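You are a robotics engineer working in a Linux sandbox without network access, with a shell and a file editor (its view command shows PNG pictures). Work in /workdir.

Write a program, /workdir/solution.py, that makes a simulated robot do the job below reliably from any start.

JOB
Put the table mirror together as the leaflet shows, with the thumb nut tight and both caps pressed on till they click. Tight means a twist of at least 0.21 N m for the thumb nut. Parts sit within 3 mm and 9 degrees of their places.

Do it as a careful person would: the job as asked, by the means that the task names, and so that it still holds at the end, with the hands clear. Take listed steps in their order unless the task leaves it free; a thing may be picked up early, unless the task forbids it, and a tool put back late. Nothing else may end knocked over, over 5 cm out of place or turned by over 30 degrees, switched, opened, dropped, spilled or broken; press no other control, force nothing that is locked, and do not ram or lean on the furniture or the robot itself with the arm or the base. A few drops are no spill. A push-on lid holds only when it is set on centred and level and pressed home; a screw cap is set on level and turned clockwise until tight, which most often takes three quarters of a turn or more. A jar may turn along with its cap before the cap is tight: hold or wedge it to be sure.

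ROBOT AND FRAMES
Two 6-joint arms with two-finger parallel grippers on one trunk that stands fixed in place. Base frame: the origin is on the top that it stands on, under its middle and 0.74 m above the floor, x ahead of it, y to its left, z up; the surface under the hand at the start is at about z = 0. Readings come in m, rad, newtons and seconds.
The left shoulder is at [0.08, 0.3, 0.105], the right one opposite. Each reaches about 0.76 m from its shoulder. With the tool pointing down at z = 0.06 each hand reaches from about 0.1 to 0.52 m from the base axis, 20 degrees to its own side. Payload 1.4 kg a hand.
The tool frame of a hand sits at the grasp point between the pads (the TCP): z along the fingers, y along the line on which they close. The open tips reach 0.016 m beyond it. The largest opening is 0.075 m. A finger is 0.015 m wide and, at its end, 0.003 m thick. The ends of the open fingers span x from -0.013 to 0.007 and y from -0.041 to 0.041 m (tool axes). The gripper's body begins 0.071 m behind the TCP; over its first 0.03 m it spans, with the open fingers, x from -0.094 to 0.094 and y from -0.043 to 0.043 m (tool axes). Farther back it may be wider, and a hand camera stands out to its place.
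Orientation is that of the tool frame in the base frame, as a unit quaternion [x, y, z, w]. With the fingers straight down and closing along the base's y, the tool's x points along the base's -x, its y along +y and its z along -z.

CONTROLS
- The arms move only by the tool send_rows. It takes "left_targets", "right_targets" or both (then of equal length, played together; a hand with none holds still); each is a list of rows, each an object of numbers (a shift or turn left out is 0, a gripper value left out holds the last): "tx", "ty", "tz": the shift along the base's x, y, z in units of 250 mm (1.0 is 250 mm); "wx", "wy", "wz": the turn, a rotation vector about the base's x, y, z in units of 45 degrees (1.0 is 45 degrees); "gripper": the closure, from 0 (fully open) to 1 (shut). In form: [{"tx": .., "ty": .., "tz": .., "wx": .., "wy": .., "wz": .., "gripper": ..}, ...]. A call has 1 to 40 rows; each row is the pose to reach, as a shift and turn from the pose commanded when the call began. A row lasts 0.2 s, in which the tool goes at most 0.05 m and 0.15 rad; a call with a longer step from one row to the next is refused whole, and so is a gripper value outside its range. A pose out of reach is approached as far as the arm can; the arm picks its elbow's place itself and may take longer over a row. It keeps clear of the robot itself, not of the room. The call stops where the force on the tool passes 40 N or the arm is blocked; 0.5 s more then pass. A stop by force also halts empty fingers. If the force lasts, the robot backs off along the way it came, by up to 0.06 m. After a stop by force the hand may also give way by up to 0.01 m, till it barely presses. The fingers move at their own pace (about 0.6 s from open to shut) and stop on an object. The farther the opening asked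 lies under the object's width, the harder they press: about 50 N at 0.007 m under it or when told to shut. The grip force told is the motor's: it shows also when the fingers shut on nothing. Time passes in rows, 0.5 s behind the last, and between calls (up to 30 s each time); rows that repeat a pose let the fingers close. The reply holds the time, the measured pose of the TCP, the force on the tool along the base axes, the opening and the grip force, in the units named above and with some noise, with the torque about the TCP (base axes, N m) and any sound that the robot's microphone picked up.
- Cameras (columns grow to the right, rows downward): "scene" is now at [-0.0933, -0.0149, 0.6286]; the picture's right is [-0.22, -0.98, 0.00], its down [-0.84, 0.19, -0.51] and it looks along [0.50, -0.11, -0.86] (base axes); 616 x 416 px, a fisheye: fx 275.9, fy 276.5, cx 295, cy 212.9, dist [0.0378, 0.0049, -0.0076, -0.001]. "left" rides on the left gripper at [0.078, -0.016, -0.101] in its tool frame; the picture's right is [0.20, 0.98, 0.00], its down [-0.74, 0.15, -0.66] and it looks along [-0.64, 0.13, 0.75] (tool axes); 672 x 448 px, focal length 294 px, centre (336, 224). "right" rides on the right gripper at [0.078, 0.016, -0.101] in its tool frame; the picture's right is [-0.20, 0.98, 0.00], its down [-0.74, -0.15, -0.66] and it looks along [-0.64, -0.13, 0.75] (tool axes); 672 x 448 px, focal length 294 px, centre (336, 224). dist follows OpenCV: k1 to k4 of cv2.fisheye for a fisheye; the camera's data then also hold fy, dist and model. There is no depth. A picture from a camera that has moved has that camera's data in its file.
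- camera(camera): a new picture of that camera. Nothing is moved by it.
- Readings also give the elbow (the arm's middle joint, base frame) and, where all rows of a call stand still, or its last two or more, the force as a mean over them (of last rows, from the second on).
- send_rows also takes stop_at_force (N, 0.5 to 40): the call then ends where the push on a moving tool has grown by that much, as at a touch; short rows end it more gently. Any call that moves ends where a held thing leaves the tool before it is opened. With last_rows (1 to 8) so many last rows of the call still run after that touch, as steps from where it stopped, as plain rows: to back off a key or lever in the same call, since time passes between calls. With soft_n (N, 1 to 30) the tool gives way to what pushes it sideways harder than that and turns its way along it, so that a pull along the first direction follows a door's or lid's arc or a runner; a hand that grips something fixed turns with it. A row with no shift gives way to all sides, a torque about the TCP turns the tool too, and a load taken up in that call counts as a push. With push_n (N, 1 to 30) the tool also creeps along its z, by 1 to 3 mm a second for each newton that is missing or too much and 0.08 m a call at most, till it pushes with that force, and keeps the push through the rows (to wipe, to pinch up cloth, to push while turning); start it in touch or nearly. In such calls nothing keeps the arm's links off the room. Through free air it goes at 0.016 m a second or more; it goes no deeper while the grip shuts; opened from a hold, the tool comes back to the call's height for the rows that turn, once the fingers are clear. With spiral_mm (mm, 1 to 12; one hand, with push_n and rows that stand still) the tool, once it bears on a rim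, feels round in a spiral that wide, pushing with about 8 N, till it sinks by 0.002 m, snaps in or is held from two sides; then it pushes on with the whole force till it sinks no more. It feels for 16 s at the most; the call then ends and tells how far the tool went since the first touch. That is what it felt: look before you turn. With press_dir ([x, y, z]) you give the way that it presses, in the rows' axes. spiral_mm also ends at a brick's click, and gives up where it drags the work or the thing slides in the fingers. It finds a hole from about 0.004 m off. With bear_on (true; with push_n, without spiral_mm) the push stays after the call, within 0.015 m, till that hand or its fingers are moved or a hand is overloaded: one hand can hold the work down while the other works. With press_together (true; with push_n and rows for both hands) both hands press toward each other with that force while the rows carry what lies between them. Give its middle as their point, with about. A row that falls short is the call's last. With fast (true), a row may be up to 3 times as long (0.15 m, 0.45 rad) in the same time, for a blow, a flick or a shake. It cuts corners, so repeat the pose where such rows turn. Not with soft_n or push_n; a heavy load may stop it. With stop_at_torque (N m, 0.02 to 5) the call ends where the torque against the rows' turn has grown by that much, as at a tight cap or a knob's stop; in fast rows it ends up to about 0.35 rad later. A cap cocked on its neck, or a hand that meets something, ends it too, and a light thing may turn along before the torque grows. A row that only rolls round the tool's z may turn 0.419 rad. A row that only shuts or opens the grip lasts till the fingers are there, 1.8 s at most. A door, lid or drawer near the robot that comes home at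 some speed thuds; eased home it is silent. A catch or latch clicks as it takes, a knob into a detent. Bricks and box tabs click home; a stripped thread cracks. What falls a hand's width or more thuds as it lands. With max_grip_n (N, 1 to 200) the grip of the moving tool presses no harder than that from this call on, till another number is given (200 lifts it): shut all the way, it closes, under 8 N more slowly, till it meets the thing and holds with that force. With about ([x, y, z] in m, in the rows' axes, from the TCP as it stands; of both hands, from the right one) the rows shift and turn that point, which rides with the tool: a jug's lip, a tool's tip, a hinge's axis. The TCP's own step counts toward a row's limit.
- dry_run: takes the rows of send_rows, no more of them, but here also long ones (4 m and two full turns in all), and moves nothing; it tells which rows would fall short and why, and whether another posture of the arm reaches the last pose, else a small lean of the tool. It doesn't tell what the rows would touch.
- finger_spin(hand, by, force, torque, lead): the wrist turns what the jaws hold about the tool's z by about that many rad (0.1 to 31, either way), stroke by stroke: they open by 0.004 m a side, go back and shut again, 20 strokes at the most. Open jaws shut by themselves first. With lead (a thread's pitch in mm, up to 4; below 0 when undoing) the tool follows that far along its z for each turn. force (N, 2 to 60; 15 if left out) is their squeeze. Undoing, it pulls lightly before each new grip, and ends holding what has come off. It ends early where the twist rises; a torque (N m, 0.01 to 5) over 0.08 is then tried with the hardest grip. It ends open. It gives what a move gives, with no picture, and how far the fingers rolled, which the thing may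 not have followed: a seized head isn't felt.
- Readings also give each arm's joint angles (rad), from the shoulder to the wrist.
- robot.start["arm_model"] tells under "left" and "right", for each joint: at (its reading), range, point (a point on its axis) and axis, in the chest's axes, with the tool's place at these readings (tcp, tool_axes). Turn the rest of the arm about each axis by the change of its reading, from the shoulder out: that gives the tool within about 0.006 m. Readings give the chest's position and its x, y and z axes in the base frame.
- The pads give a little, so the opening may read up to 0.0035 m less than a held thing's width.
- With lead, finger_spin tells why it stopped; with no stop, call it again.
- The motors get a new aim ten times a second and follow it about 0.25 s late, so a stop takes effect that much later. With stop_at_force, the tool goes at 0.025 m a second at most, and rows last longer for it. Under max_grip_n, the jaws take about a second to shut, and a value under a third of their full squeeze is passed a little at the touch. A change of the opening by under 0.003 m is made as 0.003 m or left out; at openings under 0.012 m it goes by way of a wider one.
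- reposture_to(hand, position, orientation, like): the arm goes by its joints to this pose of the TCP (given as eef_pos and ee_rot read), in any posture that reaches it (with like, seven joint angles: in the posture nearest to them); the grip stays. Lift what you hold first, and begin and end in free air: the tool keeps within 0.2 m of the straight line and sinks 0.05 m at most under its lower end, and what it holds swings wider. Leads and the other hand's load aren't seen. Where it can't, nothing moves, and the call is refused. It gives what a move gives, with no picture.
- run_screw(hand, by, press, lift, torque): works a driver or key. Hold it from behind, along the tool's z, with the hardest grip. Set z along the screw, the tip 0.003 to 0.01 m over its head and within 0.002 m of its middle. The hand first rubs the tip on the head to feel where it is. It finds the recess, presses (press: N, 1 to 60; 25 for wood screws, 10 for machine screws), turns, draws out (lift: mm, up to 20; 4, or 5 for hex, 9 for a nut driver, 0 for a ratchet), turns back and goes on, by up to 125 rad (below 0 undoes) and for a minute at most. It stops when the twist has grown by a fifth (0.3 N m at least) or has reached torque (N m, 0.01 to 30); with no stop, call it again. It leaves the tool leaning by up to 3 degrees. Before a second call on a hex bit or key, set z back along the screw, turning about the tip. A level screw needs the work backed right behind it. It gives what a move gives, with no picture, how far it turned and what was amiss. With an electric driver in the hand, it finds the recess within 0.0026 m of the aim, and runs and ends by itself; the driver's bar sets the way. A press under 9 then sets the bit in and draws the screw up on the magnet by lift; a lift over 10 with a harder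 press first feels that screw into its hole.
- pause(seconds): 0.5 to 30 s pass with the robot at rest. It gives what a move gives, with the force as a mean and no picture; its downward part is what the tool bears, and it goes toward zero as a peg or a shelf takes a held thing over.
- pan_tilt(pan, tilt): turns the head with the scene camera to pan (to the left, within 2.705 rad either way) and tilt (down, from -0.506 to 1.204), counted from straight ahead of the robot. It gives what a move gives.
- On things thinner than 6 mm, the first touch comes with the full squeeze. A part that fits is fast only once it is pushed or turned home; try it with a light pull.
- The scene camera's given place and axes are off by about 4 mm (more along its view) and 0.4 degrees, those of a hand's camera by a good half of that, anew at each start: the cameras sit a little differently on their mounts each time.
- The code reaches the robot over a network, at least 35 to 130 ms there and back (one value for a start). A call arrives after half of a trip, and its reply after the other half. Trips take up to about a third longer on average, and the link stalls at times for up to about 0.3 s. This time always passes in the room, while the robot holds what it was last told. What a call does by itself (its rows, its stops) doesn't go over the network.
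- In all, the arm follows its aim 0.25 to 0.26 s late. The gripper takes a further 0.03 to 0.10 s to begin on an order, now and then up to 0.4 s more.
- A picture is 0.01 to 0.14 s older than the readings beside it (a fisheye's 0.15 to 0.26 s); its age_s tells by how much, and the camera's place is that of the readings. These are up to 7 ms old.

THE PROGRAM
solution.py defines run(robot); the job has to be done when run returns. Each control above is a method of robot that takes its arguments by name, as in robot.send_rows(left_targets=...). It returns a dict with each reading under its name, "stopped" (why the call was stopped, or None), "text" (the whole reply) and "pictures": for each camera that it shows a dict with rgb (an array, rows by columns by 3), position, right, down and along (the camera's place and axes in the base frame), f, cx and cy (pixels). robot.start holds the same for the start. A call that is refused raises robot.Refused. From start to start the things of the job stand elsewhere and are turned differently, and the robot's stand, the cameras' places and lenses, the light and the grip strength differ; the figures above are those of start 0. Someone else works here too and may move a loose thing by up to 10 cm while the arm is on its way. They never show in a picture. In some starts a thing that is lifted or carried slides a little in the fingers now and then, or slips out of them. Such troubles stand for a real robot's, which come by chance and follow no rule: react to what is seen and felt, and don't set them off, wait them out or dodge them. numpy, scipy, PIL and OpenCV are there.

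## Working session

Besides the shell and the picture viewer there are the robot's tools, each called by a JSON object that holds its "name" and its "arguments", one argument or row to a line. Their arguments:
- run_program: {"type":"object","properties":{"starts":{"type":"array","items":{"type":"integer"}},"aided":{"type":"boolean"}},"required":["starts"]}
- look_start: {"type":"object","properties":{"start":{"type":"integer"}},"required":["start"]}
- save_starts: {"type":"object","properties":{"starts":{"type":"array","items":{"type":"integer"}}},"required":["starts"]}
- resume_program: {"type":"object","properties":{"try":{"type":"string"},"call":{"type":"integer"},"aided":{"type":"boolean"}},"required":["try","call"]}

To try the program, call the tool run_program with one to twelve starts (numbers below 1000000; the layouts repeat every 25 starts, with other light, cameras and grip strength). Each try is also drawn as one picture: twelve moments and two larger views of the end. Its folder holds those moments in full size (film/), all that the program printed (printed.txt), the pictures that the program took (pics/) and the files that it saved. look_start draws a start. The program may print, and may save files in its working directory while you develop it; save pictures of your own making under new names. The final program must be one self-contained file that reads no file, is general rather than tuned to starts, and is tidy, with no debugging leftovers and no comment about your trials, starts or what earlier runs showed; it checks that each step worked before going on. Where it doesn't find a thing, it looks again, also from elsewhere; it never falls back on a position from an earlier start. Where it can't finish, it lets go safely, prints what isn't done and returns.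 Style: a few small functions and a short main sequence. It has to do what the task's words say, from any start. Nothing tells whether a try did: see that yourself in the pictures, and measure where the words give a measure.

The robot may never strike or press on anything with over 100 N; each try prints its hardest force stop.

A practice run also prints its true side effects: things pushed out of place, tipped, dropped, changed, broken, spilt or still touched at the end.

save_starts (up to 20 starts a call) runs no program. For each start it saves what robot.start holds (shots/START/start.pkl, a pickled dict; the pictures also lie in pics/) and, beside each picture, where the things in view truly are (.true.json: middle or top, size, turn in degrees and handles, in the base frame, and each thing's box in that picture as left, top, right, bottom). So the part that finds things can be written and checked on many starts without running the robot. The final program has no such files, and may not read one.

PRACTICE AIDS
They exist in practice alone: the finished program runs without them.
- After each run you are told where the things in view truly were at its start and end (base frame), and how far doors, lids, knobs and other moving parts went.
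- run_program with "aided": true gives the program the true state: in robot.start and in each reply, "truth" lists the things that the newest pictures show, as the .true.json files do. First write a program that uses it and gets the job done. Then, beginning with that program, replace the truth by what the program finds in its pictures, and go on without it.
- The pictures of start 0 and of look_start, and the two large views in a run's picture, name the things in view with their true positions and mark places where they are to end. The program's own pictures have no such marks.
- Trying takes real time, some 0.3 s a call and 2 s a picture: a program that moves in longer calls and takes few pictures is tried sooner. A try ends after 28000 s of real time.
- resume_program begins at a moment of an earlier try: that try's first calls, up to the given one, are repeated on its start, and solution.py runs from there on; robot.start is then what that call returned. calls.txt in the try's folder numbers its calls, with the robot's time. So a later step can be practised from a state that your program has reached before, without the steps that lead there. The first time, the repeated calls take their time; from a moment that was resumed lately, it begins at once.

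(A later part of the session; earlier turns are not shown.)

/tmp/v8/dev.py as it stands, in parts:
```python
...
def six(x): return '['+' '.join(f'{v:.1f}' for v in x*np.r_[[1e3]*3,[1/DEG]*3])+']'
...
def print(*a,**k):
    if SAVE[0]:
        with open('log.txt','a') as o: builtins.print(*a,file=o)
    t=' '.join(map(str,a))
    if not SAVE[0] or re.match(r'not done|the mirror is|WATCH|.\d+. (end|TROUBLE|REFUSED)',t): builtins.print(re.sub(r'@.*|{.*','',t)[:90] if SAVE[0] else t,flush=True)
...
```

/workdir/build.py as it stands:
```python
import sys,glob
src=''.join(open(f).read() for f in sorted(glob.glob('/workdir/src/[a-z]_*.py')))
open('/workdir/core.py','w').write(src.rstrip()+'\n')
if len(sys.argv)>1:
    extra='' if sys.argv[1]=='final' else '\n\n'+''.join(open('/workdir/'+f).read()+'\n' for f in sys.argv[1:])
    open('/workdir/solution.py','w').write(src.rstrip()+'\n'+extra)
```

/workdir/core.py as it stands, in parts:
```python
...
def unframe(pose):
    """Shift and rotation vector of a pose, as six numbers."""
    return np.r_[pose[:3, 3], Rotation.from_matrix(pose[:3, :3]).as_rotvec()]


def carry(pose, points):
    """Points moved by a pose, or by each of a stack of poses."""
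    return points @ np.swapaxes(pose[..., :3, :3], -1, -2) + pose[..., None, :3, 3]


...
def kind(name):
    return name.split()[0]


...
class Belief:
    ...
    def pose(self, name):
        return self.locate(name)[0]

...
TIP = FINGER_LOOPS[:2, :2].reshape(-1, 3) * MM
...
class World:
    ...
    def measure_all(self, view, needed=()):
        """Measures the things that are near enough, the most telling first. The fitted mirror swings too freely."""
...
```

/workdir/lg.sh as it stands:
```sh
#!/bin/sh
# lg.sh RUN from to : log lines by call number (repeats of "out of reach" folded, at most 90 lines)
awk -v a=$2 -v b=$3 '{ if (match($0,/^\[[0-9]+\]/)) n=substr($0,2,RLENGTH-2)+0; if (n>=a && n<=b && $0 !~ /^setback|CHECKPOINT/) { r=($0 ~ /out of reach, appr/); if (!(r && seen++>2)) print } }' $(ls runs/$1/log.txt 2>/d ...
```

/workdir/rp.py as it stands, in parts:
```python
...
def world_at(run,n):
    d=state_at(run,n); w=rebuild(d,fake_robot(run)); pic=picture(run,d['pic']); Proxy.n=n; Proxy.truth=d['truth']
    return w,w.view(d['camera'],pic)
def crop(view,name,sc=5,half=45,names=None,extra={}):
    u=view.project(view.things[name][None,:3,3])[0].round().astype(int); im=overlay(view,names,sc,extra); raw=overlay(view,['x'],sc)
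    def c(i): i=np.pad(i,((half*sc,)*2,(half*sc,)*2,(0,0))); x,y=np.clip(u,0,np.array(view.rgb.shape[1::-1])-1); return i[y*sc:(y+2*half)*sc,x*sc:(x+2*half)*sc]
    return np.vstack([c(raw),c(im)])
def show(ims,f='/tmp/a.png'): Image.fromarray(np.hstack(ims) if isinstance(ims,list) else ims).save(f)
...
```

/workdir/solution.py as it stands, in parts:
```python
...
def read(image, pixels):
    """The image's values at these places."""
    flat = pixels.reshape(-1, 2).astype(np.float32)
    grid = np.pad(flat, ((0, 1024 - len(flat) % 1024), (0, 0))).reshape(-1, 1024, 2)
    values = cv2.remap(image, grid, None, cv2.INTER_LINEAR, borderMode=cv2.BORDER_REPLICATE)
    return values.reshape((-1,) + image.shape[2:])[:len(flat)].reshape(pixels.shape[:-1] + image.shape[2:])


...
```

```bash
cd /workdir && cat src/i_search.py
```

```text
# ---------------------------------------------------------------- searching

# In the order of the search: the least score at which a thing counts as seen on the table.
SCORES = {"leaflet": 0.45, "foot": 0.7, "rack": 0.6, "holder": 0.7, "crossbar": 0.7, "mirror": 0.7, "post 1": 0.8,
          "post 2": 0.8, "column": 0.85, "cap 1": 0.68, "cap 2": 0.68, "nut": 0.8}
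TABLE = np.mgrid[0:0.8:0.02, -0.56:0.57:0.02, 0.01:1].reshape(3, -1).T
NEAR = 0.36


def rests(world, name):
    """The ways in which a thing may lie on the table. Only one that has been handled can have fallen over."""
    return [resting(name, *way) for way in RESTS[kind(name)][0]] if name in world.handled else [frame()]


def extent(name, pose):
    return norm(shape_of(name).hull @ pose[:2, :3].T, axis=1).max()


def rate_places(world, view, name, rest, riders):
    """Rated places all over the table at which the picture looks like a thing with what rides on it."""
    shape, back = shape_of(name), inv(view.pose)
    step = max(4 * MM, 0.8 * shape.grain)
    grid = np.mgrid[0:0.82:step, -0.6:0.6:step, 0:1].reshape(3, -1).T
    seen = carry(back, grid)
    grid = grid[view.inside(view.project(seen)) & (seen[:, 2] > 0.03) & (norm(seen, axis=1) < 2.2 * view.pose[2, 3])
                & ~behind_leaflet(world, grid) & (from_shoulders(world, grid) > 0.1)]
    arc, found = 2 * np.pi / (shape.symmetry if abs(rest[2, 2]) > 0.9 else 2), []
    rate, others = view.rater(name), [(view.rater(other), pose) for other, pose in riders.items()]
    for turn in spin(np.arange(0, arc, 1.5 * step / extent(name, rest) if arc > 0.6 else arc)):
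        places = grid[grid @ turn[:3, 1] > 0.2] if name == "leaflet" else grid
        shifts = places @ back[:3, :3].T
        ratings = rate(back @ turn @ rest, shifts)
        live = np.flatnonzero(ratings > 0.1)
        if others:
            ratings[live] += np.mean([other(back @ turn @ pose, shifts[live]) for other, pose in others], 0)
            ratings /= 2
        found += [(ratings[k], frame(places[k]) @ turn, rest) for k in live[np.argsort(-ratings[live])[:60]]]
    return found


def try_pose(view, name, pose, riders):
    """Fits a thing that is thought to rest on the table near a pose."""
    things, seen, grain = view.things, inv(view.pose) @ pose, shape_of(name).grain
    sigma = grain * np.array([1, 1, 0.01, 0.1, 0.1, min(1 / extent(name, pose), 40)])
    view.things = {**things, **{other: seen @ place for other, place in riders.items()}}
    fit = view.fit(name, seen, covariance(sigma, level(pose)), seen)
    view.things = things
    return fit or Fit(seen, None, 0.4, 0, -np.inf)


def convincing(world, name, fit):
    """Much else is grey like the nut, so most of its edges must show where it is large in a picture."""
    return name != "nut" or fit.count < 50 or fit.share > 0.78 - 0.03 * world.setbacks


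def best_guess(world, view, name):
    """The score and pose of what is most like a thing in a picture, by colour, size and edges."""
    riders = world.riders(name)
    found = [place for rest in rests(world, name) for place in rate_places(world, view, name, rest, riders)]
    guesses, remote = [(0, None)], Room.walls(world) & (name not in ("foot", *FIXED))
    while found and len(guesses) < 6:
        rating, place, rest = max(found, key=lambda option: option[0])
        found = [option for option in found if norm((option[1] - place)[:3, 3]) > 3 * shape_of(name).grain]
        fit = try_pose(view, name, place @ rest, riders)
        doubts = failures(world, name, place) + 2 * (not convincing(world, name, fit)) + remote[Room.cells(place[:3, 3])]
        guesses.append(((rating + fit.share / 2) * 0.7 ** doubts, view.pose @ fit.pose))
    return max(guesses, key=lambda guess: guess[0])


def likeliest_rest(world, view, name):
    """Of the ways in which a thing may lie where it is believed to be, the pose whose edges fit best."""
    ways, pose = rests(world, name), world.belief.pose(name)
    places = pose @ inv(max(ways, key=lambda way: way[2, :3] @ pose[2, :3])) @ spin(np.arange(4) * np.pi / 2)
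    fits = [try_pose(view, name, place @ way, {}) for place in places for way in ways]
    return view.pose @ max(fits, key=lambda fit: fit.evidence).pose


def failures(world, name, pose):
    """How often such a thing has already been guessed to be at this place."""
    return sum(other == kind(name) and norm((place - pose)[:3, 3]) < 0.03 for other, place in world.guesses)


def dropped_in(world, view, name):
    """Enters a lost part as sitting in its stand or on its seat, if the picture does not speak against that."""
    homes = [STORED[name]] if name in STORED else []
    if name in SEATS and world.done.issuperset(STEPS[:STEPS.index(name)]):
        parent = SEATS[name][0]
        homes.append((parent, inv(world.belief.pose(parent)) @ frame(Z * REST.get(kind(name), 0)) @ seat(world, name)))
    for parent, pose in homes:
        if parent in view.things and not failures(world, name, world.belief.pose(parent) @ pose):
            view.things[name] = view.things[parent] @ pose
            if view.presence(name) > 0.5:
                world.mount(name, parent, pose)
                return True
            del view.things[name]
    return False


def enter(world, view, name, pose):
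    """Enters a thing as seen on the table at this pose."""
    pose = turned_like(pose, world.belief.pose(name), name) if pose[2, 2] > 0.9 else pose
    world.put(name, pose, spread([30, 30, 0.1], [0.1, 0.1, 15]))
    world.belief.insist(view.camera, name, inv(view.pose) @ pose,
                        spread([4, 4, 99], [99, 99, min(0.25 / extent(name, pose), 15)]), level(pose))


def discover(world, view, name):
    """Enters a missing thing if the picture shows it. It stays in doubt till it has been seen from near."""
    if not (name in world.handled and dropped_in(world, view, name)):
        score, pose = best_guess(world, view, name)
        if score < SCORES[name] * 0.92 ** world.setbacks:
            return
        enter(world, view, name, pose)
    world.missing.remove(name)
    world.guesses.append((kind(name), world.belief.pose(name)))
    world.arrange(view)
    if shape_of(name).radius > 0.03:
        world.places.append(world.belief.pose(name)[:3, 3])
    if name != "leaflet":
        world.measure(view, name)
        world.unsure.add(name)


def confirmed(world, view, name, found):
    """Whether a look from near bears out a thing that is in doubt."""
    if world.belief.parent[name] is not None:
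        return found or view.presence(name) > (ABSENT if name in world.done else 0.7)
    if len(rests(world, name)) > 1:
        enter(world, view, name, likeliest_rest(world, view, name))
        found = world.measure(view, name, True)
    fit = view.fits[name]
    return found and convincing(world, name, fit) and (view.presence(name) > ABSENT or fit.share > 0.9 and fit.count > 50)


def is_near(view, name):
    return name in view.things and norm(view.things[name][:3, 3]) < NEAR


def inspect(world, view):
    """Checks the known things against a picture. Only a look from near bears out one that is in doubt."""
    for name, found in world.measure_all(view, [name for name in world.unsure if is_near(view, name)]).items():
        if name not in view.things or found is None:
            continue
        if name in world.unsure and is_near(view, name):
            if confirmed(world, view, name, found):
                world.unsure.remove(name)
                world.places.append(world.belief.pose(name)[:3, 3])
                world.last_seen[name] = world.places[-1]
            else:
                world.lose(name)
        elif not found and world.belief.parent[name] is None and name not in FIXED:
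            if name in world.unsure and view.presence(name) < ABSENT / 3:
                world.lose(name)
            elif view.presence(name) < 2 * ABSENT:
                world.unsure.add(name)
        world.arrange(view)
    for name in SCORES:
        if name in world.missing:
            discover(world, view, name)


def clearness(view, points):
    """How well a view would show small things at these points, from 0 to 1."""
    points = carry(inv(view.pose), points)
    shows = view.visible(points) & (abs(view.project(points) - view.centre) < 0.87 * view.centre).all(1)
    return shows * np.interp(norm(points, axis=1), [0.3, NEAR, 0.6], [1, 0.6, 0.1])


def vantage(world, points, weights, sides=SIDES):
    """The arm and the posture from which its camera sees the most of these weighted points."""
    room, rng, options = Room(world, world.poses()), world.rng, [(0, sides[0], PARK)]
    lowest = 0.2 if world.missing & {"foot", *FIXED} else 0.14
    for side in sides:
        arm = world.arms[side]
        aims = points[rng.choice(len(points), 2000, p=weights / weights.sum())] - arm.pivots[0]
        angles = rng.uniform([-0.4, -0.8, 0.6, -0.5, 1.1, -1.6], [0.4, 1, 2.4, 0.3, 2.04, 1.6], (2000, 6))
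        angles[:, 0] += np.arctan2(aims[:, 1], aims[:, 0]) * arm.axes[0, 2]
        angles[:, 3] += np.pi - angles[:, 1] - angles[:, 2]
        angles = angles[abs(arm.tool_at(angles)[:, 2, 3] - lowest - 0.05) < 0.05]
        view = View(side + " camera", world.robot.start["pictures"][side])
        for posture in angles[room.free(arm, angles, 0.03, OPEN, world.load(arm), PARK)][:80]:
            world.arrange(view, posture)
            options.append((clearness(view, points) ** 2 @ weights * (0.3 if arm.held else 1), side, posture))
    _, side, posture = max(options, key=lambda option: option[0])
    return world.arms[side], posture


def worth_seeing(world, unseen):
    """Points to look at and their weights: round the things in doubt, and where a missing one may be."""
    points = []
    for name in sorted(world.unsure):
        pose = world.belief.pose(name)
        middle = carry(pose, shape_of(name).hull).mean(0)
        points.append(middle + ring(0.7 * extent(name, pose) + 0.012, 0.008, 8))
    weights = [np.full(8, 1 / 8)] * len(points)
    if world.missing:
        for name in world.missing & set(world.last_seen):
            unseen = unseen / (0.15 + norm((TABLE - world.last_seen[name])[:, :2], axis=1)) ** 2
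        points, weights = points + [TABLE], weights + [2 * unseen / unseen.sum()]
    return np.vstack(points), np.concatenate(weights)


def search(world):
    """Looks from ever new places till every thing is found and none is in doubt."""
    unseen, cameras = np.interp(from_shoulders(world, TABLE), [0.09, 0.12, 0.5, 0.7], [0, 1, 1, 0.02]), ["scene"]
    if world.missing:
        world.park()
        cameras += SIDES
    for _ in range(12):
        for camera in cameras:
            view = world.view(camera)
            inspect(world, view)
            unseen *= 1 - 0.9 * (view.visible(carry(inv(view.pose), TABLE)) if camera == "scene" else clearness(view, TABLE))
        if not world.missing and not world.unsure:
            return
        unseen *= (Room(world, world.poses()).above(TABLE, np.array(0.005)) > 0) + 0.02 * ~behind_leaflet(world, TABLE)
        arm, posture = vantage(world, *worth_seeing(world, unseen))
        world.approach(arm, posture, None if arm.held else OPEN)
        cameras = [arm.side] + ["scene"] * bool(world.missing)
    for name in world.unsure - world.done:
        world.lose(name)
    world.unsure.clear()
    if world.missing:
        raise Trouble("not found: " + ", ".join(sorted(world.missing)))


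def survey(world):
    """Shows the things to each hand's camera from several sides, which tells the errors of its arm."""
    search(world)
    points = np.array([pose[:3, 3] + Z * 0.03 for pose in world.poses("leaflet").values()])
    for side, arm in world.arms.items():
        weights = np.ones(len(points))
        for _ in range(3):
            world.approach(arm, vantage(world, points, weights, [side])[1], OPEN)
            view = world.view(side)
            world.measure_all(view)
            weights *= 1 - 0.7 * clearness(view, points)


def wake_up(world):
    """Clears the view, and learns how much the joints drag and where the hands' cameras sit."""
    world.take(world.robot.pan_tilt(pan=0, tilt=1.05))
    for side, arm in world.arms.items():
        world.follow(arm, np.linspace(arm.solve(frame(Z * 0.025) @ world.belief.pose(side)), PARK, 8))
        for sign in (1, -1, 1, -1, 1, 0):
            world.follow(arm, [PARK + 0.025 * sign])
        view = world.view(side)
        view.things = {}
        world.measure(view, "hand " + side)
```

```bash
cd /workdir && python build.py dev.py && python -c "import ast;ast.parse(open('solution.py').read())"
```

```text
(no output)
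```

{"name": "run_program", "arguments": {
  "starts": [351,353,354,355,360,362,364,366,369,370,371,373]
}}

```text
start 351: the program ran to its end; ended at 836 s after 419 calls; force stops 0; side effects: none; picture: runs/041_start351/film.png
truly, at the start (base frame, m): mirror foot middle [0.294, -0.17, 0.044], turned -162.0 degrees; cream column middle [0.106, 0.026, 0.025], turned 3.0 degrees; crossbar middle [0.342, 0.057, 0.016], turned -43.0 degrees; forked post middle [0.172, 0.105, 0.059], turned -45.0 degrees; forked post middle [0.218, 0.059, 0.059], turned -45.0 degrees; round mirror middle [0.52, -0.243, 0.08], turned -45.0 degrees; thumb nut middle [0.236, -0.054, 0.008], turned 114.0 degrees; post cap middle [0.126, -0.183, 0.009], turned 119.0 degrees; post cap middle [0.466, -0.1, 0.009], turned -129.0 degrees; leaflet middle [0.561, 0.031, 0.133], turned -46.0 degrees
truly, at the end (base frame, m): mirror foot middle [0.302, -0.115, 0.044], turned -107.0 degrees; cream column middle [0.302, -0.115, 0.041], turned -92.0 degrees; crossbar middle [0.301, -0.116, 0.082], turned -107.0 degrees; forked post middle [0.325, -0.039, 0.127], turned 73.0 degrees; forked post middle [0.278, -0.192, 0.127], turned -107.0 degrees; round mirror middle [0.302, -0.116, 0.162], turned 73.0 degrees; thumb nut middle [0.302, -0.115, 0.083], turned 140.0 degrees; post cap middle [0.325, -0.039, 0.179], turned 163.0 degrees; post cap middle [0.278, -0.192, 0.179], turned -106.0 degrees; leaflet middle [0.561, 0.031, 0.133], turned -46.0 degrees
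the mirror is assembled
[419] end 1432s cpu 138

start 353: the program ran to its end; ended at 995 s after 501 calls; force stops 0; side effects: none; picture: runs/041_start353/film.png
truly, at the start (base frame, m): mirror foot middle [0.345, -0.085, 0.044], turned 178.0 degrees; cream column middle [0.247, -0.16, 0.025], turned 121.0 degrees; crossbar middle [0.082, -0.091, 0.016], turned -117.0 degrees; forked post middle [0.172, 0.105, 0.059], turned -45.0 degrees; forked post middle [0.218, 0.059, 0.059], turned -45.0 degrees; round mirror middle [0.52, -0.243, 0.08], turned -45.0 degrees; thumb nut middle [0.52, -0.142, 0.008], turned -158.0 degrees; post cap middle [0.266, -0.218, 0.009], turned 152.0 degrees; post cap middle [0.307, -0.262, 0.009], turned 76.0 degrees; leaflet middle [0.573, 0.022, 0.133], turned -51.0 degrees
truly, at the end (base frame, m): mirror foot middle [0.132, -0.019, 0.044], turned 89.0 degrees; cream column middle [0.133, -0.019, 0.041], turned 158.0 degrees; crossbar middle [0.132, -0.019, 0.082], turned -91.0 degrees; forked post middle [0.133, 0.061, 0.127], turned -91.0 degrees; forked post middle [0.131, -0.099, 0.127], turned -91.0 degrees; round mirror middle [0.133, -0.019, 0.162], turned 89.0 degrees; thumb nut middle [0.132, -0.019, 0.083], turned 142.0 degrees; post cap middle [0.133, 0.061, 0.179], turned -91.0 degrees; post cap middle [0.131, -0.099, 0.179], turned 179.0 degrees
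the mirror is assembled
[501] end 1638s cpu 158

start 354: the program ran to its end; ended at 1031 s after 552 calls; force stops 0; side effects: none; picture: runs/041_start354/film.png
truly, at the start (base frame, m): mirror foot middle [0.234, -0.112, 0.044], turned 78.0 degrees; cream column middle [0.345, -0.104, 0.025], turned 134.0 degrees; crossbar middle [0.207, 0.216, 0.016], turned -30.0 degrees; forked post middle [0.396, 0.253, 0.059], turned -90.0 degrees; forked post middle [0.396, 0.187, 0.059], turned -90.0 degrees; round mirror middle [0.396, -0.24, 0.08], turned -90.0 degrees; thumb nut middle [0.336, -0.35, 0.008], turned -13.0 degrees; post cap middle [0.23, 0.0, 0.009], turned -173.0 degrees; post cap middle [0.405, 0.114, 0.009], turned -20.0 degrees; leaflet middle [0.611, -0.103, 0.133], turned -84.0 degrees
truly, at the end (base frame, m): mirror foot middle [0.144, 0.001, 0.044], turned -91.0 degrees; cream column middle [0.145, 0.002, 0.041], turned -167.0 degrees; crossbar middle [0.144, 0.002, 0.082], turned -92.0 degrees; forked post middle [0.142, -0.078, 0.127], turned -91.0 degrees; forked post middle [0.147, 0.081, 0.127], turned -92.0 degrees; round mirror middle [0.144, 0.002, 0.162], turned -92.0 degrees; thumb nut middle [0.144, 0.001, 0.083], turned 52.0 degrees; post cap middle [0.142, -0.078, 0.179], turned 179.0 degrees; post cap middle [0.147, 0.081, 0.179], turned -92.0 degrees
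the mirror is assembled
[552] end 1708s cpu 130

start 355: the program ran to its end; ended at 1007 s after 456 calls; force stops 0; side effects: none; picture: runs/041_start355/film.png
truly, at the start (base frame, m): mirror foot middle [0.315, 0.068, 0.044], turned 157.0 degrees; cream column middle [0.457, 0.033, 0.025], turned 91.0 degrees; crossbar middle [0.21, 0.377, 0.016], turned 160.0 degrees; forked post middle [0.391, 0.253, 0.059], turned -90.0 degrees; forked post middle [0.396, 0.187, 0.059], turned -90.0 degrees; round mirror middle [0.396, -0.24, 0.08], turned -90.0 degrees; thumb nut middle [0.348, -0.072, 0.008], turned 11.0 degrees; post cap middle [0.323, -0.126, 0.009], turned -134.0 degrees; post cap middle [0.194, 0.116, 0.009], turned -33.0 degrees; leaflet middle [0.636, 0.029, 0.133], turned -92.0 degrees
truly, at the end (base frame, m): mirror foot middle [0.135, 0.025, 0.044], turned 88.0 degrees; cream column middle [0.135, 0.025, 0.041], turned 42.0 degrees; crossbar middle [0.135, 0.025, 0.082], turned 87.0 degrees; forked post middle [0.132, -0.055, 0.127], turned -93.0 degrees; forked post middle [0.139, 0.104, 0.127], turned -93.0 degrees; round mirror middle [0.135, 0.025, 0.162], turned -93.0 degrees; thumb nut middle [0.135, 0.025, 0.083], turned -124.0 degrees; post cap middle [0.132, -0.055, 0.179], turned -93.0 degrees; post cap middle [0.242, 0.268, 0.011], turned -78.0 degrees
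[394] TROUBLE the cap 2 has slipped out of the fingers 
[412] TROUBLE the cap 2 is not where it should be 
[422] TROUBLE the cap 2 is not where it should be 
[435] TROUBLE the cap 2 has slipped out of the fingers 
[448] TROUBLE the left hand is blocked 
[455] TROUBLE the left hand is blocked 
not done: cap 2
[456] end 1673s cpu 185

start 360: the program ran to its end; ended at 878 s after 417 calls; force stops 0; side effects: none; picture: runs/041_start360/film.png
truly, at the start (base frame, m): mirror foot middle [0.31, -0.086, 0.044], turned -35.0 degrees; cream column middle [0.192, 0.212, 0.025], turned 80.0 degrees; crossbar middle [0.236, 0.303, 0.016], turned 179.0 degrees; forked post middle [0.346, 0.203, 0.059], turned -90.0 degrees; forked post middle [0.346, 0.137, 0.059], turned -90.0 degrees; round mirror middle [0.346, -0.29, 0.08], turned -90.0 degrees; thumb nut middle [0.491, -0.293, 0.008], turned 65.0 degrees; post cap middle [0.223, -0.325, 0.009], turned 114.0 degrees; post cap middle [0.178, 0.037, 0.009], turned -120.0 degrees; leaflet middle [0.542, -0.026, 0.133], turned -88.0 degrees
truly, at the end (base frame, m): mirror foot middle [0.219, -0.041, 0.044], turned 57.0 degrees; cream column middle [0.219, -0.042, 0.041], turned -9.0 degrees; crossbar middle [0.219, -0.041, 0.082], turned -123.0 degrees; forked post middle [0.175, -0.108, 0.127], turned -123.0 degrees; forked post middle [0.263, 0.025, 0.127], turned -125.0 degrees; round mirror middle [0.219, -0.041, 0.162], turned -123.0 degrees; thumb nut middle [0.219, -0.041, 0.083], turned -98.0 degrees; post cap middle [0.175, -0.108, 0.179], turned -123.0 degrees; post cap middle [0.263, 0.025, 0.179], turned 145.0 degrees; leaflet middle [0.542, -0.026, 0.133], turned -88.0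 degrees
the mirror is assembled
[417] end 1432s cpu 122

start 362: the program ran to its end; ended at 1069 s after 480 calls; force stops 0; side effects: none; picture: runs/041_start362/film.png
truly, at the start (base frame, m): mirror foot middle [0.433, -0.322, 0.044], turned 78.0 degrees; cream column middle [0.122, -0.021, 0.025], turned 166.0 degrees; crossbar middle [0.386, 0.059, 0.016], turned -62.0 degrees; forked post middle [0.243, 0.105, 0.059], turned -45.0 degrees; forked post middle [0.289, 0.059, 0.059], turned -45.0 degrees; round mirror middle [0.591, -0.243, 0.08], turned -45.0 degrees; thumb nut middle [0.63, -0.192, 0.008], turned -99.0 degrees; post cap middle [0.457, -0.163, 0.009], turned 144.0 degrees; post cap middle [0.313, -0.084, 0.009], turned 10.0 degrees; leaflet middle [0.577, 0.097, 0.133], turned -45.0 degrees
truly, at the end (base frame, m): mirror foot middle [0.212, -0.035, 0.044], turned -95.0 degrees; cream column middle [0.212, -0.035, 0.041], turned 155.0 degrees; crossbar middle [0.212, -0.035, 0.082], turned -96.0 degrees; forked post middle [0.204, -0.115, 0.127], turned 84.0 degrees; forked post middle [0.221, 0.044, 0.127], turned -96.0 degrees; round mirror middle [0.212, -0.036, 0.162], turned 84.0 degrees; thumb nut middle [0.212, -0.035, 0.083], turned 164.0 degrees; post cap middle [0.204, -0.115, 0.179], turned 174.0 degrees; post cap middle [0.221, 0.044, 0.179], turned -6.0 degrees; leaflet middle [0.577, 0.097, 0.133], turned -45.0 degrees
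[55] TROUBLE not found: nut 
[155] TROUBLE no free way to the nut 
the mirror is assembled
[480] end 1738s cpu 205

start 364: the program ran to its end; ended at 932 s after 438 calls; force stops 0; side effects: none; picture: runs/041_start364/film.png
truly, at the start (base frame, m): mirror foot middle [0.38, -0.141, 0.044], turned 89.0 degrees; cream column middle [0.203, -0.088, 0.025], turned -103.0 degrees; crossbar middle [0.216, 0.032, 0.016], turned -36.0 degrees; forked post middle [0.278, 0.07, 0.059], turned -45.0 degrees; forked post middle [0.325, 0.023, 0.059], turned -45.0 degrees; round mirror middle [0.626, -0.279, 0.08], turned -45.0 degrees; thumb nut middle [0.486, -0.252, 0.008], turned 161.0 degrees; post cap middle [0.416, -0.291, 0.009], turned -132.0 degrees; leaflet middle [0.571, 0.101, 0.133], turned -47.0 degrees
truly, at the end (base frame, m): mirror foot middle [0.289, -0.116, 0.044], turned -105.0 degrees; cream column middle [0.289, -0.116, 0.041], turned -90.0 degrees; crossbar middle [0.289, -0.116, 0.082], turned -106.0 degrees; forked post middle [0.311, -0.04, 0.127], turned 74.0 degrees; forked post middle [0.267, -0.194, 0.127], turned -106.0 degrees; round mirror middle [0.289, -0.116, 0.162], turned 74.0 degrees; thumb nut middle [0.289, -0.116, 0.083], turned -23.0 degrees; post cap middle [0.267, -0.194, 0.179], turned -15.0 degrees; post cap middle [0.311, -0.04, 0.179], turned -106.0 degrees; leaflet middle [0.571, 0.101, 0.133], turned -47.0 degrees
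[373] TROUBLE no free way to the cap 2 
the mirror is assembled
[438] end 1567s cpu 164

start 366: the program ran to its end; ended at 926 s after 456 calls; force stops 0; side effects: none; picture: runs/041_start366/film.png
truly, at the start (base frame, m): mirror foot middle [0.328, -0.223, 0.044], turned -54.0 degrees; cream column middle [0.351, -0.105, 0.025], turned 82.0 degrees; crossbar middle [0.159, -0.24, 0.016], turned 124.0 degrees; forked post middle [0.207, -0.001, 0.059], turned -45.0 degrees; forked post middle [0.254, -0.047, 0.059], turned -45.0 degrees; round mirror middle [0.556, -0.349, 0.08], turned -45.0 degrees; post cap middle [0.457, -0.126, 0.009], turned -131.0 degrees; post cap middle [0.396, -0.381, 0.009], turned 169.0 degrees; leaflet middle [0.562, -0.035, 0.133], turned -43.0 degrees
truly, at the end (base frame, m): mirror foot middle [0.102, -0.079, 0.044], turned -106.0 degrees; cream column middle [0.102, -0.079, 0.041], turned 154.0 degrees; crossbar middle [0.102, -0.079, 0.082], turned -106.0 degrees; forked post middle [0.125, -0.003, 0.127], turned -107.0 degrees; forked post middle [0.08, -0.156, 0.127], turned -106.0 degrees; round mirror middle [0.102, -0.08, 0.162], turned 74.0 degrees; thumb nut middle [0.102, -0.079, 0.083], turned -89.0 degrees; post cap middle [0.125, -0.003, 0.179], turned 163.0 degrees; post cap middle [0.08, -0.156, 0.179], turned -106.0 degrees; leaflet middle [0.562, -0.035, 0.133], turned -43.0 degrees
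[95] TROUBLE the left arm was stopped 
the mirror is assembled
[456] end 1547s cpu 144

start 369: the program ran to its end; ended at 947 s after 448 calls; force stops 0; side effects: none; picture: runs/041_start369/film.png
truly, at the start (base frame, m): mirror foot middle [0.352, -0.12, 0.044], turned 55.0 degrees; cream column middle [0.358, -0.277, 0.025], turned -145.0 degrees; crossbar middle [0.146, 0.078, 0.016], turned -35.0 degrees; forked post middle [0.243, 0.105, 0.059], turned -45.0 degrees; forked post middle [0.289, 0.059, 0.059], turned -45.0 degrees; round mirror middle [0.591, -0.243, 0.08], turned -45.0 degrees; thumb nut middle [0.55, -0.106, 0.008], turned 52.0 degrees; post cap middle [0.531, -0.058, 0.009], turned 132.0 degrees; post cap middle [0.413, -0.327, 0.009], turned 85.0 degrees; leaflet middle [0.571, 0.095, 0.133], turned -44.0 degrees
truly, at the end (base frame, m): mirror foot middle [0.135, -0.04, 0.044], turned 87.0 degrees; cream column middle [0.135, -0.039, 0.041], turned -53.0 degrees; crossbar middle [0.134, -0.04, 0.082], turned -94.0 degrees; forked post middle [0.129, -0.12, 0.127], turned -94.0 degrees; forked post middle [0.14, 0.04, 0.127], turned -94.0 degrees; round mirror middle [0.134, -0.04, 0.162], turned 86.0 degrees; thumb nut middle [0.135, -0.04, 0.083], turned -14.0 degrees; post cap middle [0.14, 0.041, 0.179], turned 86.0 degrees; post cap middle [0.129, -0.12, 0.179], turned 176.0 degrees; leaflet middle [0.571, 0.095, 0.133], turned -44.0 degrees
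the mirror is assembled
[448] end 1636s cpu 152

start 370: the program ran to its end; ended at 845 s after 424 calls; force stops 0; side effects: none; picture: runs/041_start370/film.png
truly, at the start (base frame, m): mirror foot middle [0.166, 0.056, 0.044], turned -36.0 degrees; cream column middle [0.294, 0.161, 0.025], turned 72.0 degrees; crossbar middle [0.521, 0.226, 0.016], turned -51.0 degrees; forked post middle [0.396, 0.153, 0.059], turned -90.0 degrees; forked post middle [0.396, 0.087, 0.059], turned -90.0 degrees; round mirror middle [0.396, -0.34, 0.08], turned -90.0 degrees; thumb nut middle [0.435, -0.02, 0.008], turned 141.0 degrees; post cap middle [0.325, -0.195, 0.009], turned 68.0 degrees; post cap middle [0.138, -0.078, 0.009], turned -163.0 degrees; leaflet middle [0.598, -0.125, 0.133], turned -89.0 degrees
truly, at the end (base frame, m): mirror foot middle [0.208, 0.022, 0.044], turned 86.0 degrees; cream column middle [0.207, 0.023, 0.041], turned -1.0 degrees; crossbar middle [0.208, 0.023, 0.082], turned -95.0 degrees; forked post middle [0.202, -0.057, 0.127], turned -95.0 degrees; forked post middle [0.214, 0.102, 0.127], turned -94.0 degrees; round mirror middle [0.208, 0.023, 0.162], turned 85.0 degrees; thumb nut middle [0.208, 0.022, 0.083], turned -37.0 degrees; post cap middle [0.202, -0.057, 0.179], turned 175.0 degrees; post cap middle [0.214, 0.102, 0.179], turned 86.0 degrees; leaflet middle [0.598, -0.125, 0.133], turned -89.0 degrees
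the mirror is assembled
[424] end 1416s cpu 119

start 371: the program ran to its end; ended at 899 s after 412 calls; force stops 0; side effects: none; picture: runs/041_start371/film.png
truly, at the start (base frame, m): mirror foot middle [0.31, -0.101, 0.044], turned 140.0 degrees; cream column middle [0.442, -0.025, 0.025], turned -140.0 degrees; crossbar middle [0.239, 0.196, 0.016], turned 69.0 degrees; forked post middle [0.396, 0.153, 0.059], turned -90.0 degrees; forked post middle [0.396, 0.087, 0.059], turned -90.0 degrees; round mirror middle [0.396, -0.34, 0.08], turned -90.0 degrees; thumb nut middle [0.447, -0.206, 0.008], turned -148.0 degrees; post cap middle [0.185, -0.06, 0.009], turned 29.0 degrees; leaflet middle [0.624, -0.094, 0.133], turned -90.0 degrees
truly, at the end (base frame, m): mirror foot middle [0.141, 0.042, 0.044], turned 73.0 degrees; cream column middle [0.141, 0.042, 0.041], turned -82.0 degrees; crossbar middle [0.141, 0.042, 0.082], turned 73.0 degrees; forked post middle [0.117, -0.034, 0.127], turned -107.0 degrees; forked post middle [0.165, 0.118, 0.127], turned -107.0 degrees; round mirror middle [0.141, 0.042, 0.162], turned 73.0 degrees; thumb nut middle [0.141, 0.042, 0.083], turned 33.0 degrees; post cap middle [0.117, -0.034, 0.179], turned -16.0 degrees; post cap middle [0.165, 0.118, 0.179], turned 73.0 degrees
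the mirror is assembled
[412] end 1448s cpu 127

start 373: the program ran to its end; ended at 870 s after 455 calls; force stops 0; side effects: none; picture: runs/041_start373/film.png
truly, at the start (base frame, m): mirror foot middle [0.32, -0.06, 0.044], turned -5.0 degrees; cream column middle [0.455, -0.198, 0.025], turned 93.0 degrees; crossbar middle [0.386, 0.285, 0.016], turned -149.0 degrees; forked post middle [0.396, 0.153, 0.059], turned -90.0 degrees; forked post middle [0.396, 0.087, 0.059], turned -90.0 degrees; round mirror middle [0.396, -0.342, 0.08], turned -90.0 degrees; thumb nut middle [0.235, -0.232, 0.008], turned 40.0 degrees; post cap middle [0.353, -0.182, 0.009], turned -163.0 degrees; post cap middle [0.232, -0.439, 0.009], turned 123.0 degrees
truly, at the end (base frame, m): mirror foot middle [0.139, -0.016, 0.044], turned -87.0 degrees; cream column middle [0.139, -0.016, 0.041], turned 159.0 degrees; crossbar middle [0.139, -0.016, 0.082], turned 91.0 degrees; forked post middle [0.137, 0.064, 0.127], turned -89.0 degrees; forked post middle [0.141, -0.096, 0.127], turned -89.0 degrees; round mirror middle [0.139, -0.016, 0.162], turned 91.0 degrees; thumb nut middle [0.139, -0.016, 0.083], turned -81.0 degrees; post cap middle [0.137, 0.063, 0.179], turned -179.0 degrees; post cap middle [0.141, -0.096, 0.179], turned -89.0 degrees; leaflet middle [0.618, -0.141, 0.133], turned -89.0 degrees
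the mirror is assembled
[455] end 1471s cpu 119
```

```bash
cd /workdir; ./lg.sh 041_start355 380 460 230 120
```

```text
[382] look s foo 99/64 cro 85/51 !pos2 69/30 p0.8 hol 73/88 cap1 99/51 nut 75/26 | 
[382] choice left 6 3.0
[386] look l foo 77/129 cro 80/167 pos1 81/42 cap2 89/99 !col 63/96 p0.7 !nut 59/48 p0.7 | 
[388] look l foo 66>2mm>74/102 cro 90/124 pos1 87/34 cap2 76>2mm>93/81 !col 63/108 p0.7 nut 68/49 | 
[390] look l foo 75/120 cro 89/98 pos1 84/33 cap2 77/77 col 71/106 !nut 66/46 p0.4 | 
[390] steered left [0.0 0.4 1.0 -0.2 -0.2 -0.1] 3 calls
[390] at cap 2 pitch 45 roll 0 up -0.7
[393] look l foo 72/176 cro 84/106 pos1 85/48 cap2 91/46 !col 62/50 p0.8 !nut 63/29 p0.8 | 
[393] in hand cap 2 [0.3 -0.0 -1.5 -0.1 -0.0 0.0] w21.8
[394] send_rows STOP stopped in row 5 (left hand): the held thing left the tool; the commanded pose is now the measured one
[394] TROUBLE the cap 2 has slipped out of the fingers @ fit_part>insert>bring>approach>travel>follow>send>command
[397] guess s cap 2 0.4 [ 0.23 -0.08] up1
[397] look s foo 99/65 rac 94/163 cro 89/53 !pos2 69/30 p0.9 hol 71/89 cap1 73/49 nut 76/25 | 
[398] look l hol 96/116 | 
[399] look r rac 95/118 | 
[401] guess l cap 2 1.17 [0.24 0.03] up1
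[401] look l pos2 85/96 foo 91/161 cro 96/42 pos1 85/35 hol 89/127 !cap2 9/52 p0.3 col 90/46 nut 72/52 cap2 88/66 | 
[403] look l foo 99/151 cro 97/45 rac 97/142 hol 93/18 col 88/44 nut 72/104 cap2 35>3mm>75/102 cap2 77/101 | 
[403] choice left 2 2.8
[405] look l foo 86/124 !cro 67/50 p0.9 pos1 96/34 col 65/169 cap2 67>2mm>77/171 nut 86/258 | 
[407] look l foo 95/152 !cro 65/35 p0.9 col 82/246 cap2 69/150 !nut 64/96 p0.5 | 
[409] look l foo 91/154 cro 74/41 col 76/246 cap2 61>2mm>73/128 !nut 41/96 p0.4 | 
[412] look l foo 86/138 !cro 56/32 p0.7 pos1 99/44 col 79/220 !cap2 61/154 p0.7 !nut 62/94 p0.4 | 
[412] TROUBLE the cap 2 is not where it should be @ fit_part>fetch>pick>reach_for>steer>look
[413] look s foo 88/62 rac 93/163 cro 92/54 !pos2 65/34 p0.8 cap1 82/49 nut 73/26 | 
[415] look l foo 82/122 rac 93/107 hol 89/62 col 90/70 cap2 46>1mm>73/115 cap2 73/117 | 
[415] choice left 2 2.8
[418] look l foo 90/117 !cro 64/47 p0.9 pos1 99/26 col 69/167 cap2 67/152 nut 85/127 | 
[420] look l foo 97/155 !cro 56/32 p1.0 col 65/247 cap2 66>2mm>82/174 !nut 39/96 p0.5 | 
[422] look l foo 93/167 !cro 62/39 p0.9 col 82/248 !cap2 60/149 p0.7 nut 70/96 | 
[422] TROUBLE the cap 2 is not where it should be @ fit_part>fetch>pick>reach_for>steer>look
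[423] look s foo 86/63 rac 93/163 cro 89/54 !pos2 58/34 p0.8 cap1 81/49 !nut 62/26 p0.1 | 
[425] guess l cap 2 0.6 [0.23 0.03] up-1
[425] look l foo 89/121 rac 94/121 col 89/62 !cap2 51/97 p0.4 !cap2 61/98 p0.6 !cap2 58/95 p0.6 | 
[427] look l pos2 86/115 foo 90/146 cro 99/43 col 75/50 cap2 68/77 nut 90/32 cap2 69/78 | 
[427] choice left 252 17.7
[429] look l pos2 99/16 foo 75>2mm>87/179 !cro 46/95 p0.9 col 86/134 cap2 97/118 nut 93/151 | 
[431] look l foo 83/178 !cro 51/73 p0.7 cap2 77>0mm>85/142 col 84/193 nut 77/106 | 
[431] steered left [-0.5 0.4 -0.6 0.2 -0.5 0.2] 1 calls
[431] at cap 2 pitch -35 roll 7 up 0.8
[434] look l foo 84/285 !cro 47/145 p0.9 pos1 90/44 !cap2 21/83 p0.7 col 81/165 nut 83/116 | 
[434] in hand cap 2 [1.0 1.8 -0.2 13.4 0.4 6.5] w21.8
[434] halfway [260.0 268.3 14.5 80.2 80.2 -61.5] [260.0 269.0 11.4 69.3 69.3 -69.3]
[435] send_rows STOP stopped in row 39 (left hand): the held thing left the tool; the commanded pose is now the measured one
[435] TROUBLE the cap 2 has slipped out of the fingers @ fit_part>fetch>set_down>bring>approach>travel>follow>send>command
[438] guess s cap 2 1.18 [0.25 0.26] up0
[438] look s foo 72/65 rac 93/163 cro 90/53 !pos2 45/34 p0.8 hol 70/89 !cap1 66/49 p0.7 !nut 64/26 p0.1 cap2 96/36 | 
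[439] look l hol 97/110 | 
[440] look r rac 92/120 | 
[442] look l hol 94/114 cap2 72/101 cap2 97/102 | 
[442] choice left 6 4.3
[444] look l foo 82/21 hol 92/97 cap2 88/140 | 
[446] look l hol 84/94 cap2 75/131 | 
[448] TROUBLE the left hand is blocked @ fit_part>fetch>pick>reach_for>steer>correct
[449] look s foo 76/65 rac 92/163 cro 93/55 pos2 73/34 !cap1 64/49 p0.7 !nut 67/26 p0.1 | 
[449] choice left 6 7.3
[451] look l hol 88/95 cap2 93/155 | 
[453] look l hol 81/96 cap2 79/132 | 
[455] TROUBLE the left hand is blocked @ fit_part>fetch>pick>reach_for>steer>correct
not done: cap 2
[456] end 1673s cpu 185 {'pan_tilt': 2, 'n pan_tilt': 1, 'send_rows': 1118, 'n send_rows': 322, 'camera': 205, 'n camera': 133}
```

View /workdir/runs/041_start355/film.png

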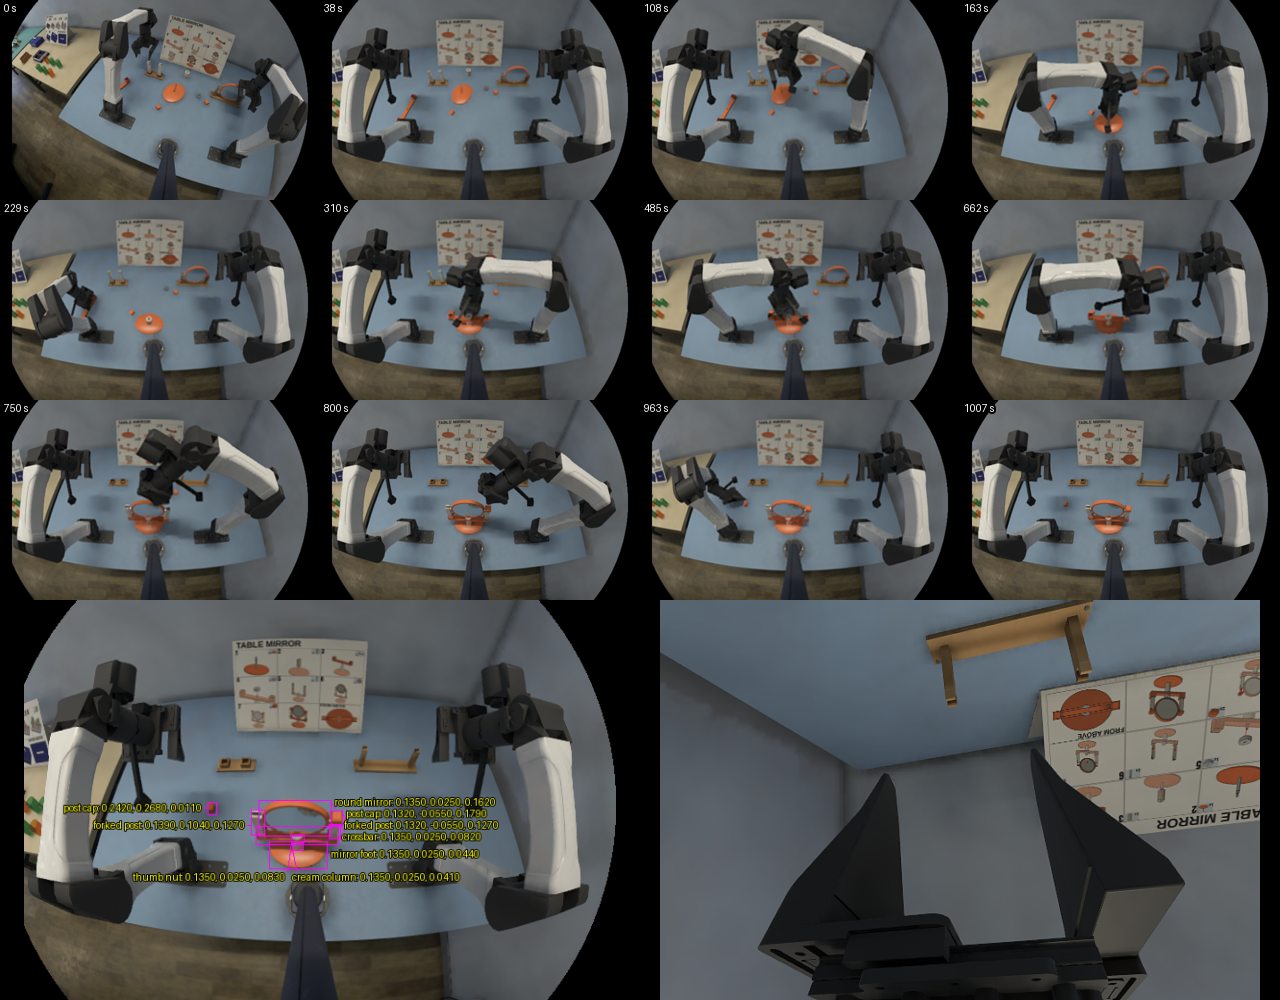

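```bash
cd /workdir && export OMP_NUM_THREADS=1; cat > t_s2.py <<'E'
from rp import *
run=sys.argv[1]; name=sys.argv[2].replace('_',' '); ims=[]
for n in map(int,sys.argv[3:]):
    w,v=world_at(run,n); w.measure_all(v,[name]); ims.append(crop(v,name,3,70))
    s=kind(v.camera); arm=w.arms[s]
    builtins.print(n,six(unframe(w.belief.pose(name))),'tool',six(unframe(w.belief.pose(s))),'tips',(carry(w.belief.pose(s),TIP)[:,2].min()*1e3).round(1),arm.q,arm.drag)
show(ims)
E
timeout 200 python t_s2.py 041_start355 cap_2 403 407 412 429 434 446 453; sed -n 444,456p runs/041_start355/calls.txt
```

```text
403 [234.8 33.0 0.0 0.0 0.0 -83.1] tool [252.8 5.6 155.5 29.0 -166.4 26.9] tips 141.1 [0.72 0.18 1.58 1.23 1.2  1.07] [0.7  0.73 1.02 1.09 1.11 0.78]
407 [235.9 30.6 0.0 0.0 0.0 -82.2] tool [235.7 34.0 21.7 101.9 116.6 -27.2] tips 5.6 [ 0.92 -0.02  2.3   0.39  1.28 -0.48] [0.7  0.73 1.02 1.09 1.11 0.78]
412 [236.1 32.9 0.0 0.0 0.0 -75.5] tool [234.1 38.0 20.1 94.6 121.8 -25.3] tips 4.0 [ 0.92 -0.04  2.33  0.35  1.33 -0.36] [0.78 0.81 1.02 1.1  1.13 0.8 ]
429 [234.2 33.2 18.0 10.6 -179.7 0.0] tool [241.3 65.6 52.1 114.9 106.1 -43.2] tips 36.4 [ 0.69 -0.04  2.19  0.71  0.96 -0.89] [0.8  0.83 1.02 1.1  1.14 0.76]
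434 [233.0 34.6 43.0 -9.5 -172.2 0.5] tool [234.7 41.8 45.4 114.0 106.2 -44.3] tips 29.7 [ 0.77  0.    2.19  0.62  0.97 -0.8 ] [0.94 0.85 1.04 1.05 1.37 0.76]
446 [247.8 274.3 11.4 67.0 70.7 -67.0] tool [247.7 251.3 26.4 -98.8 -103.6 -39.5] tips 12.8 [ 0.78  0.41  2.14  1.22  2.01 -0.62] [1.13 0.68 1.04 1.26 1.37 0.76]
453 [247.7 274.4 11.4 67.1 70.7 -67.1] tool [249.7 248.6 25.2 -99.1 -104.3 -39.5] tips 11.6 [ 0.78  0.42  2.13  1.21  2.01 -0.61] [1.36 0.65 1.25 1.51 1.65 0.79]
444 988.1 s camera
445 990.1 s send_rows
446 990.2 s camera
447 992.3 s send_rows
448 993.5 s send_rows
449 993.5 s camera
450 996.2 s send_rows
451 996.3 s camera
452 998.2 s send_rows
453 998.3 s camera
454 999.7 s send_rows
455 1000.8 s send_rows
456 1007.2 s send_rows
```

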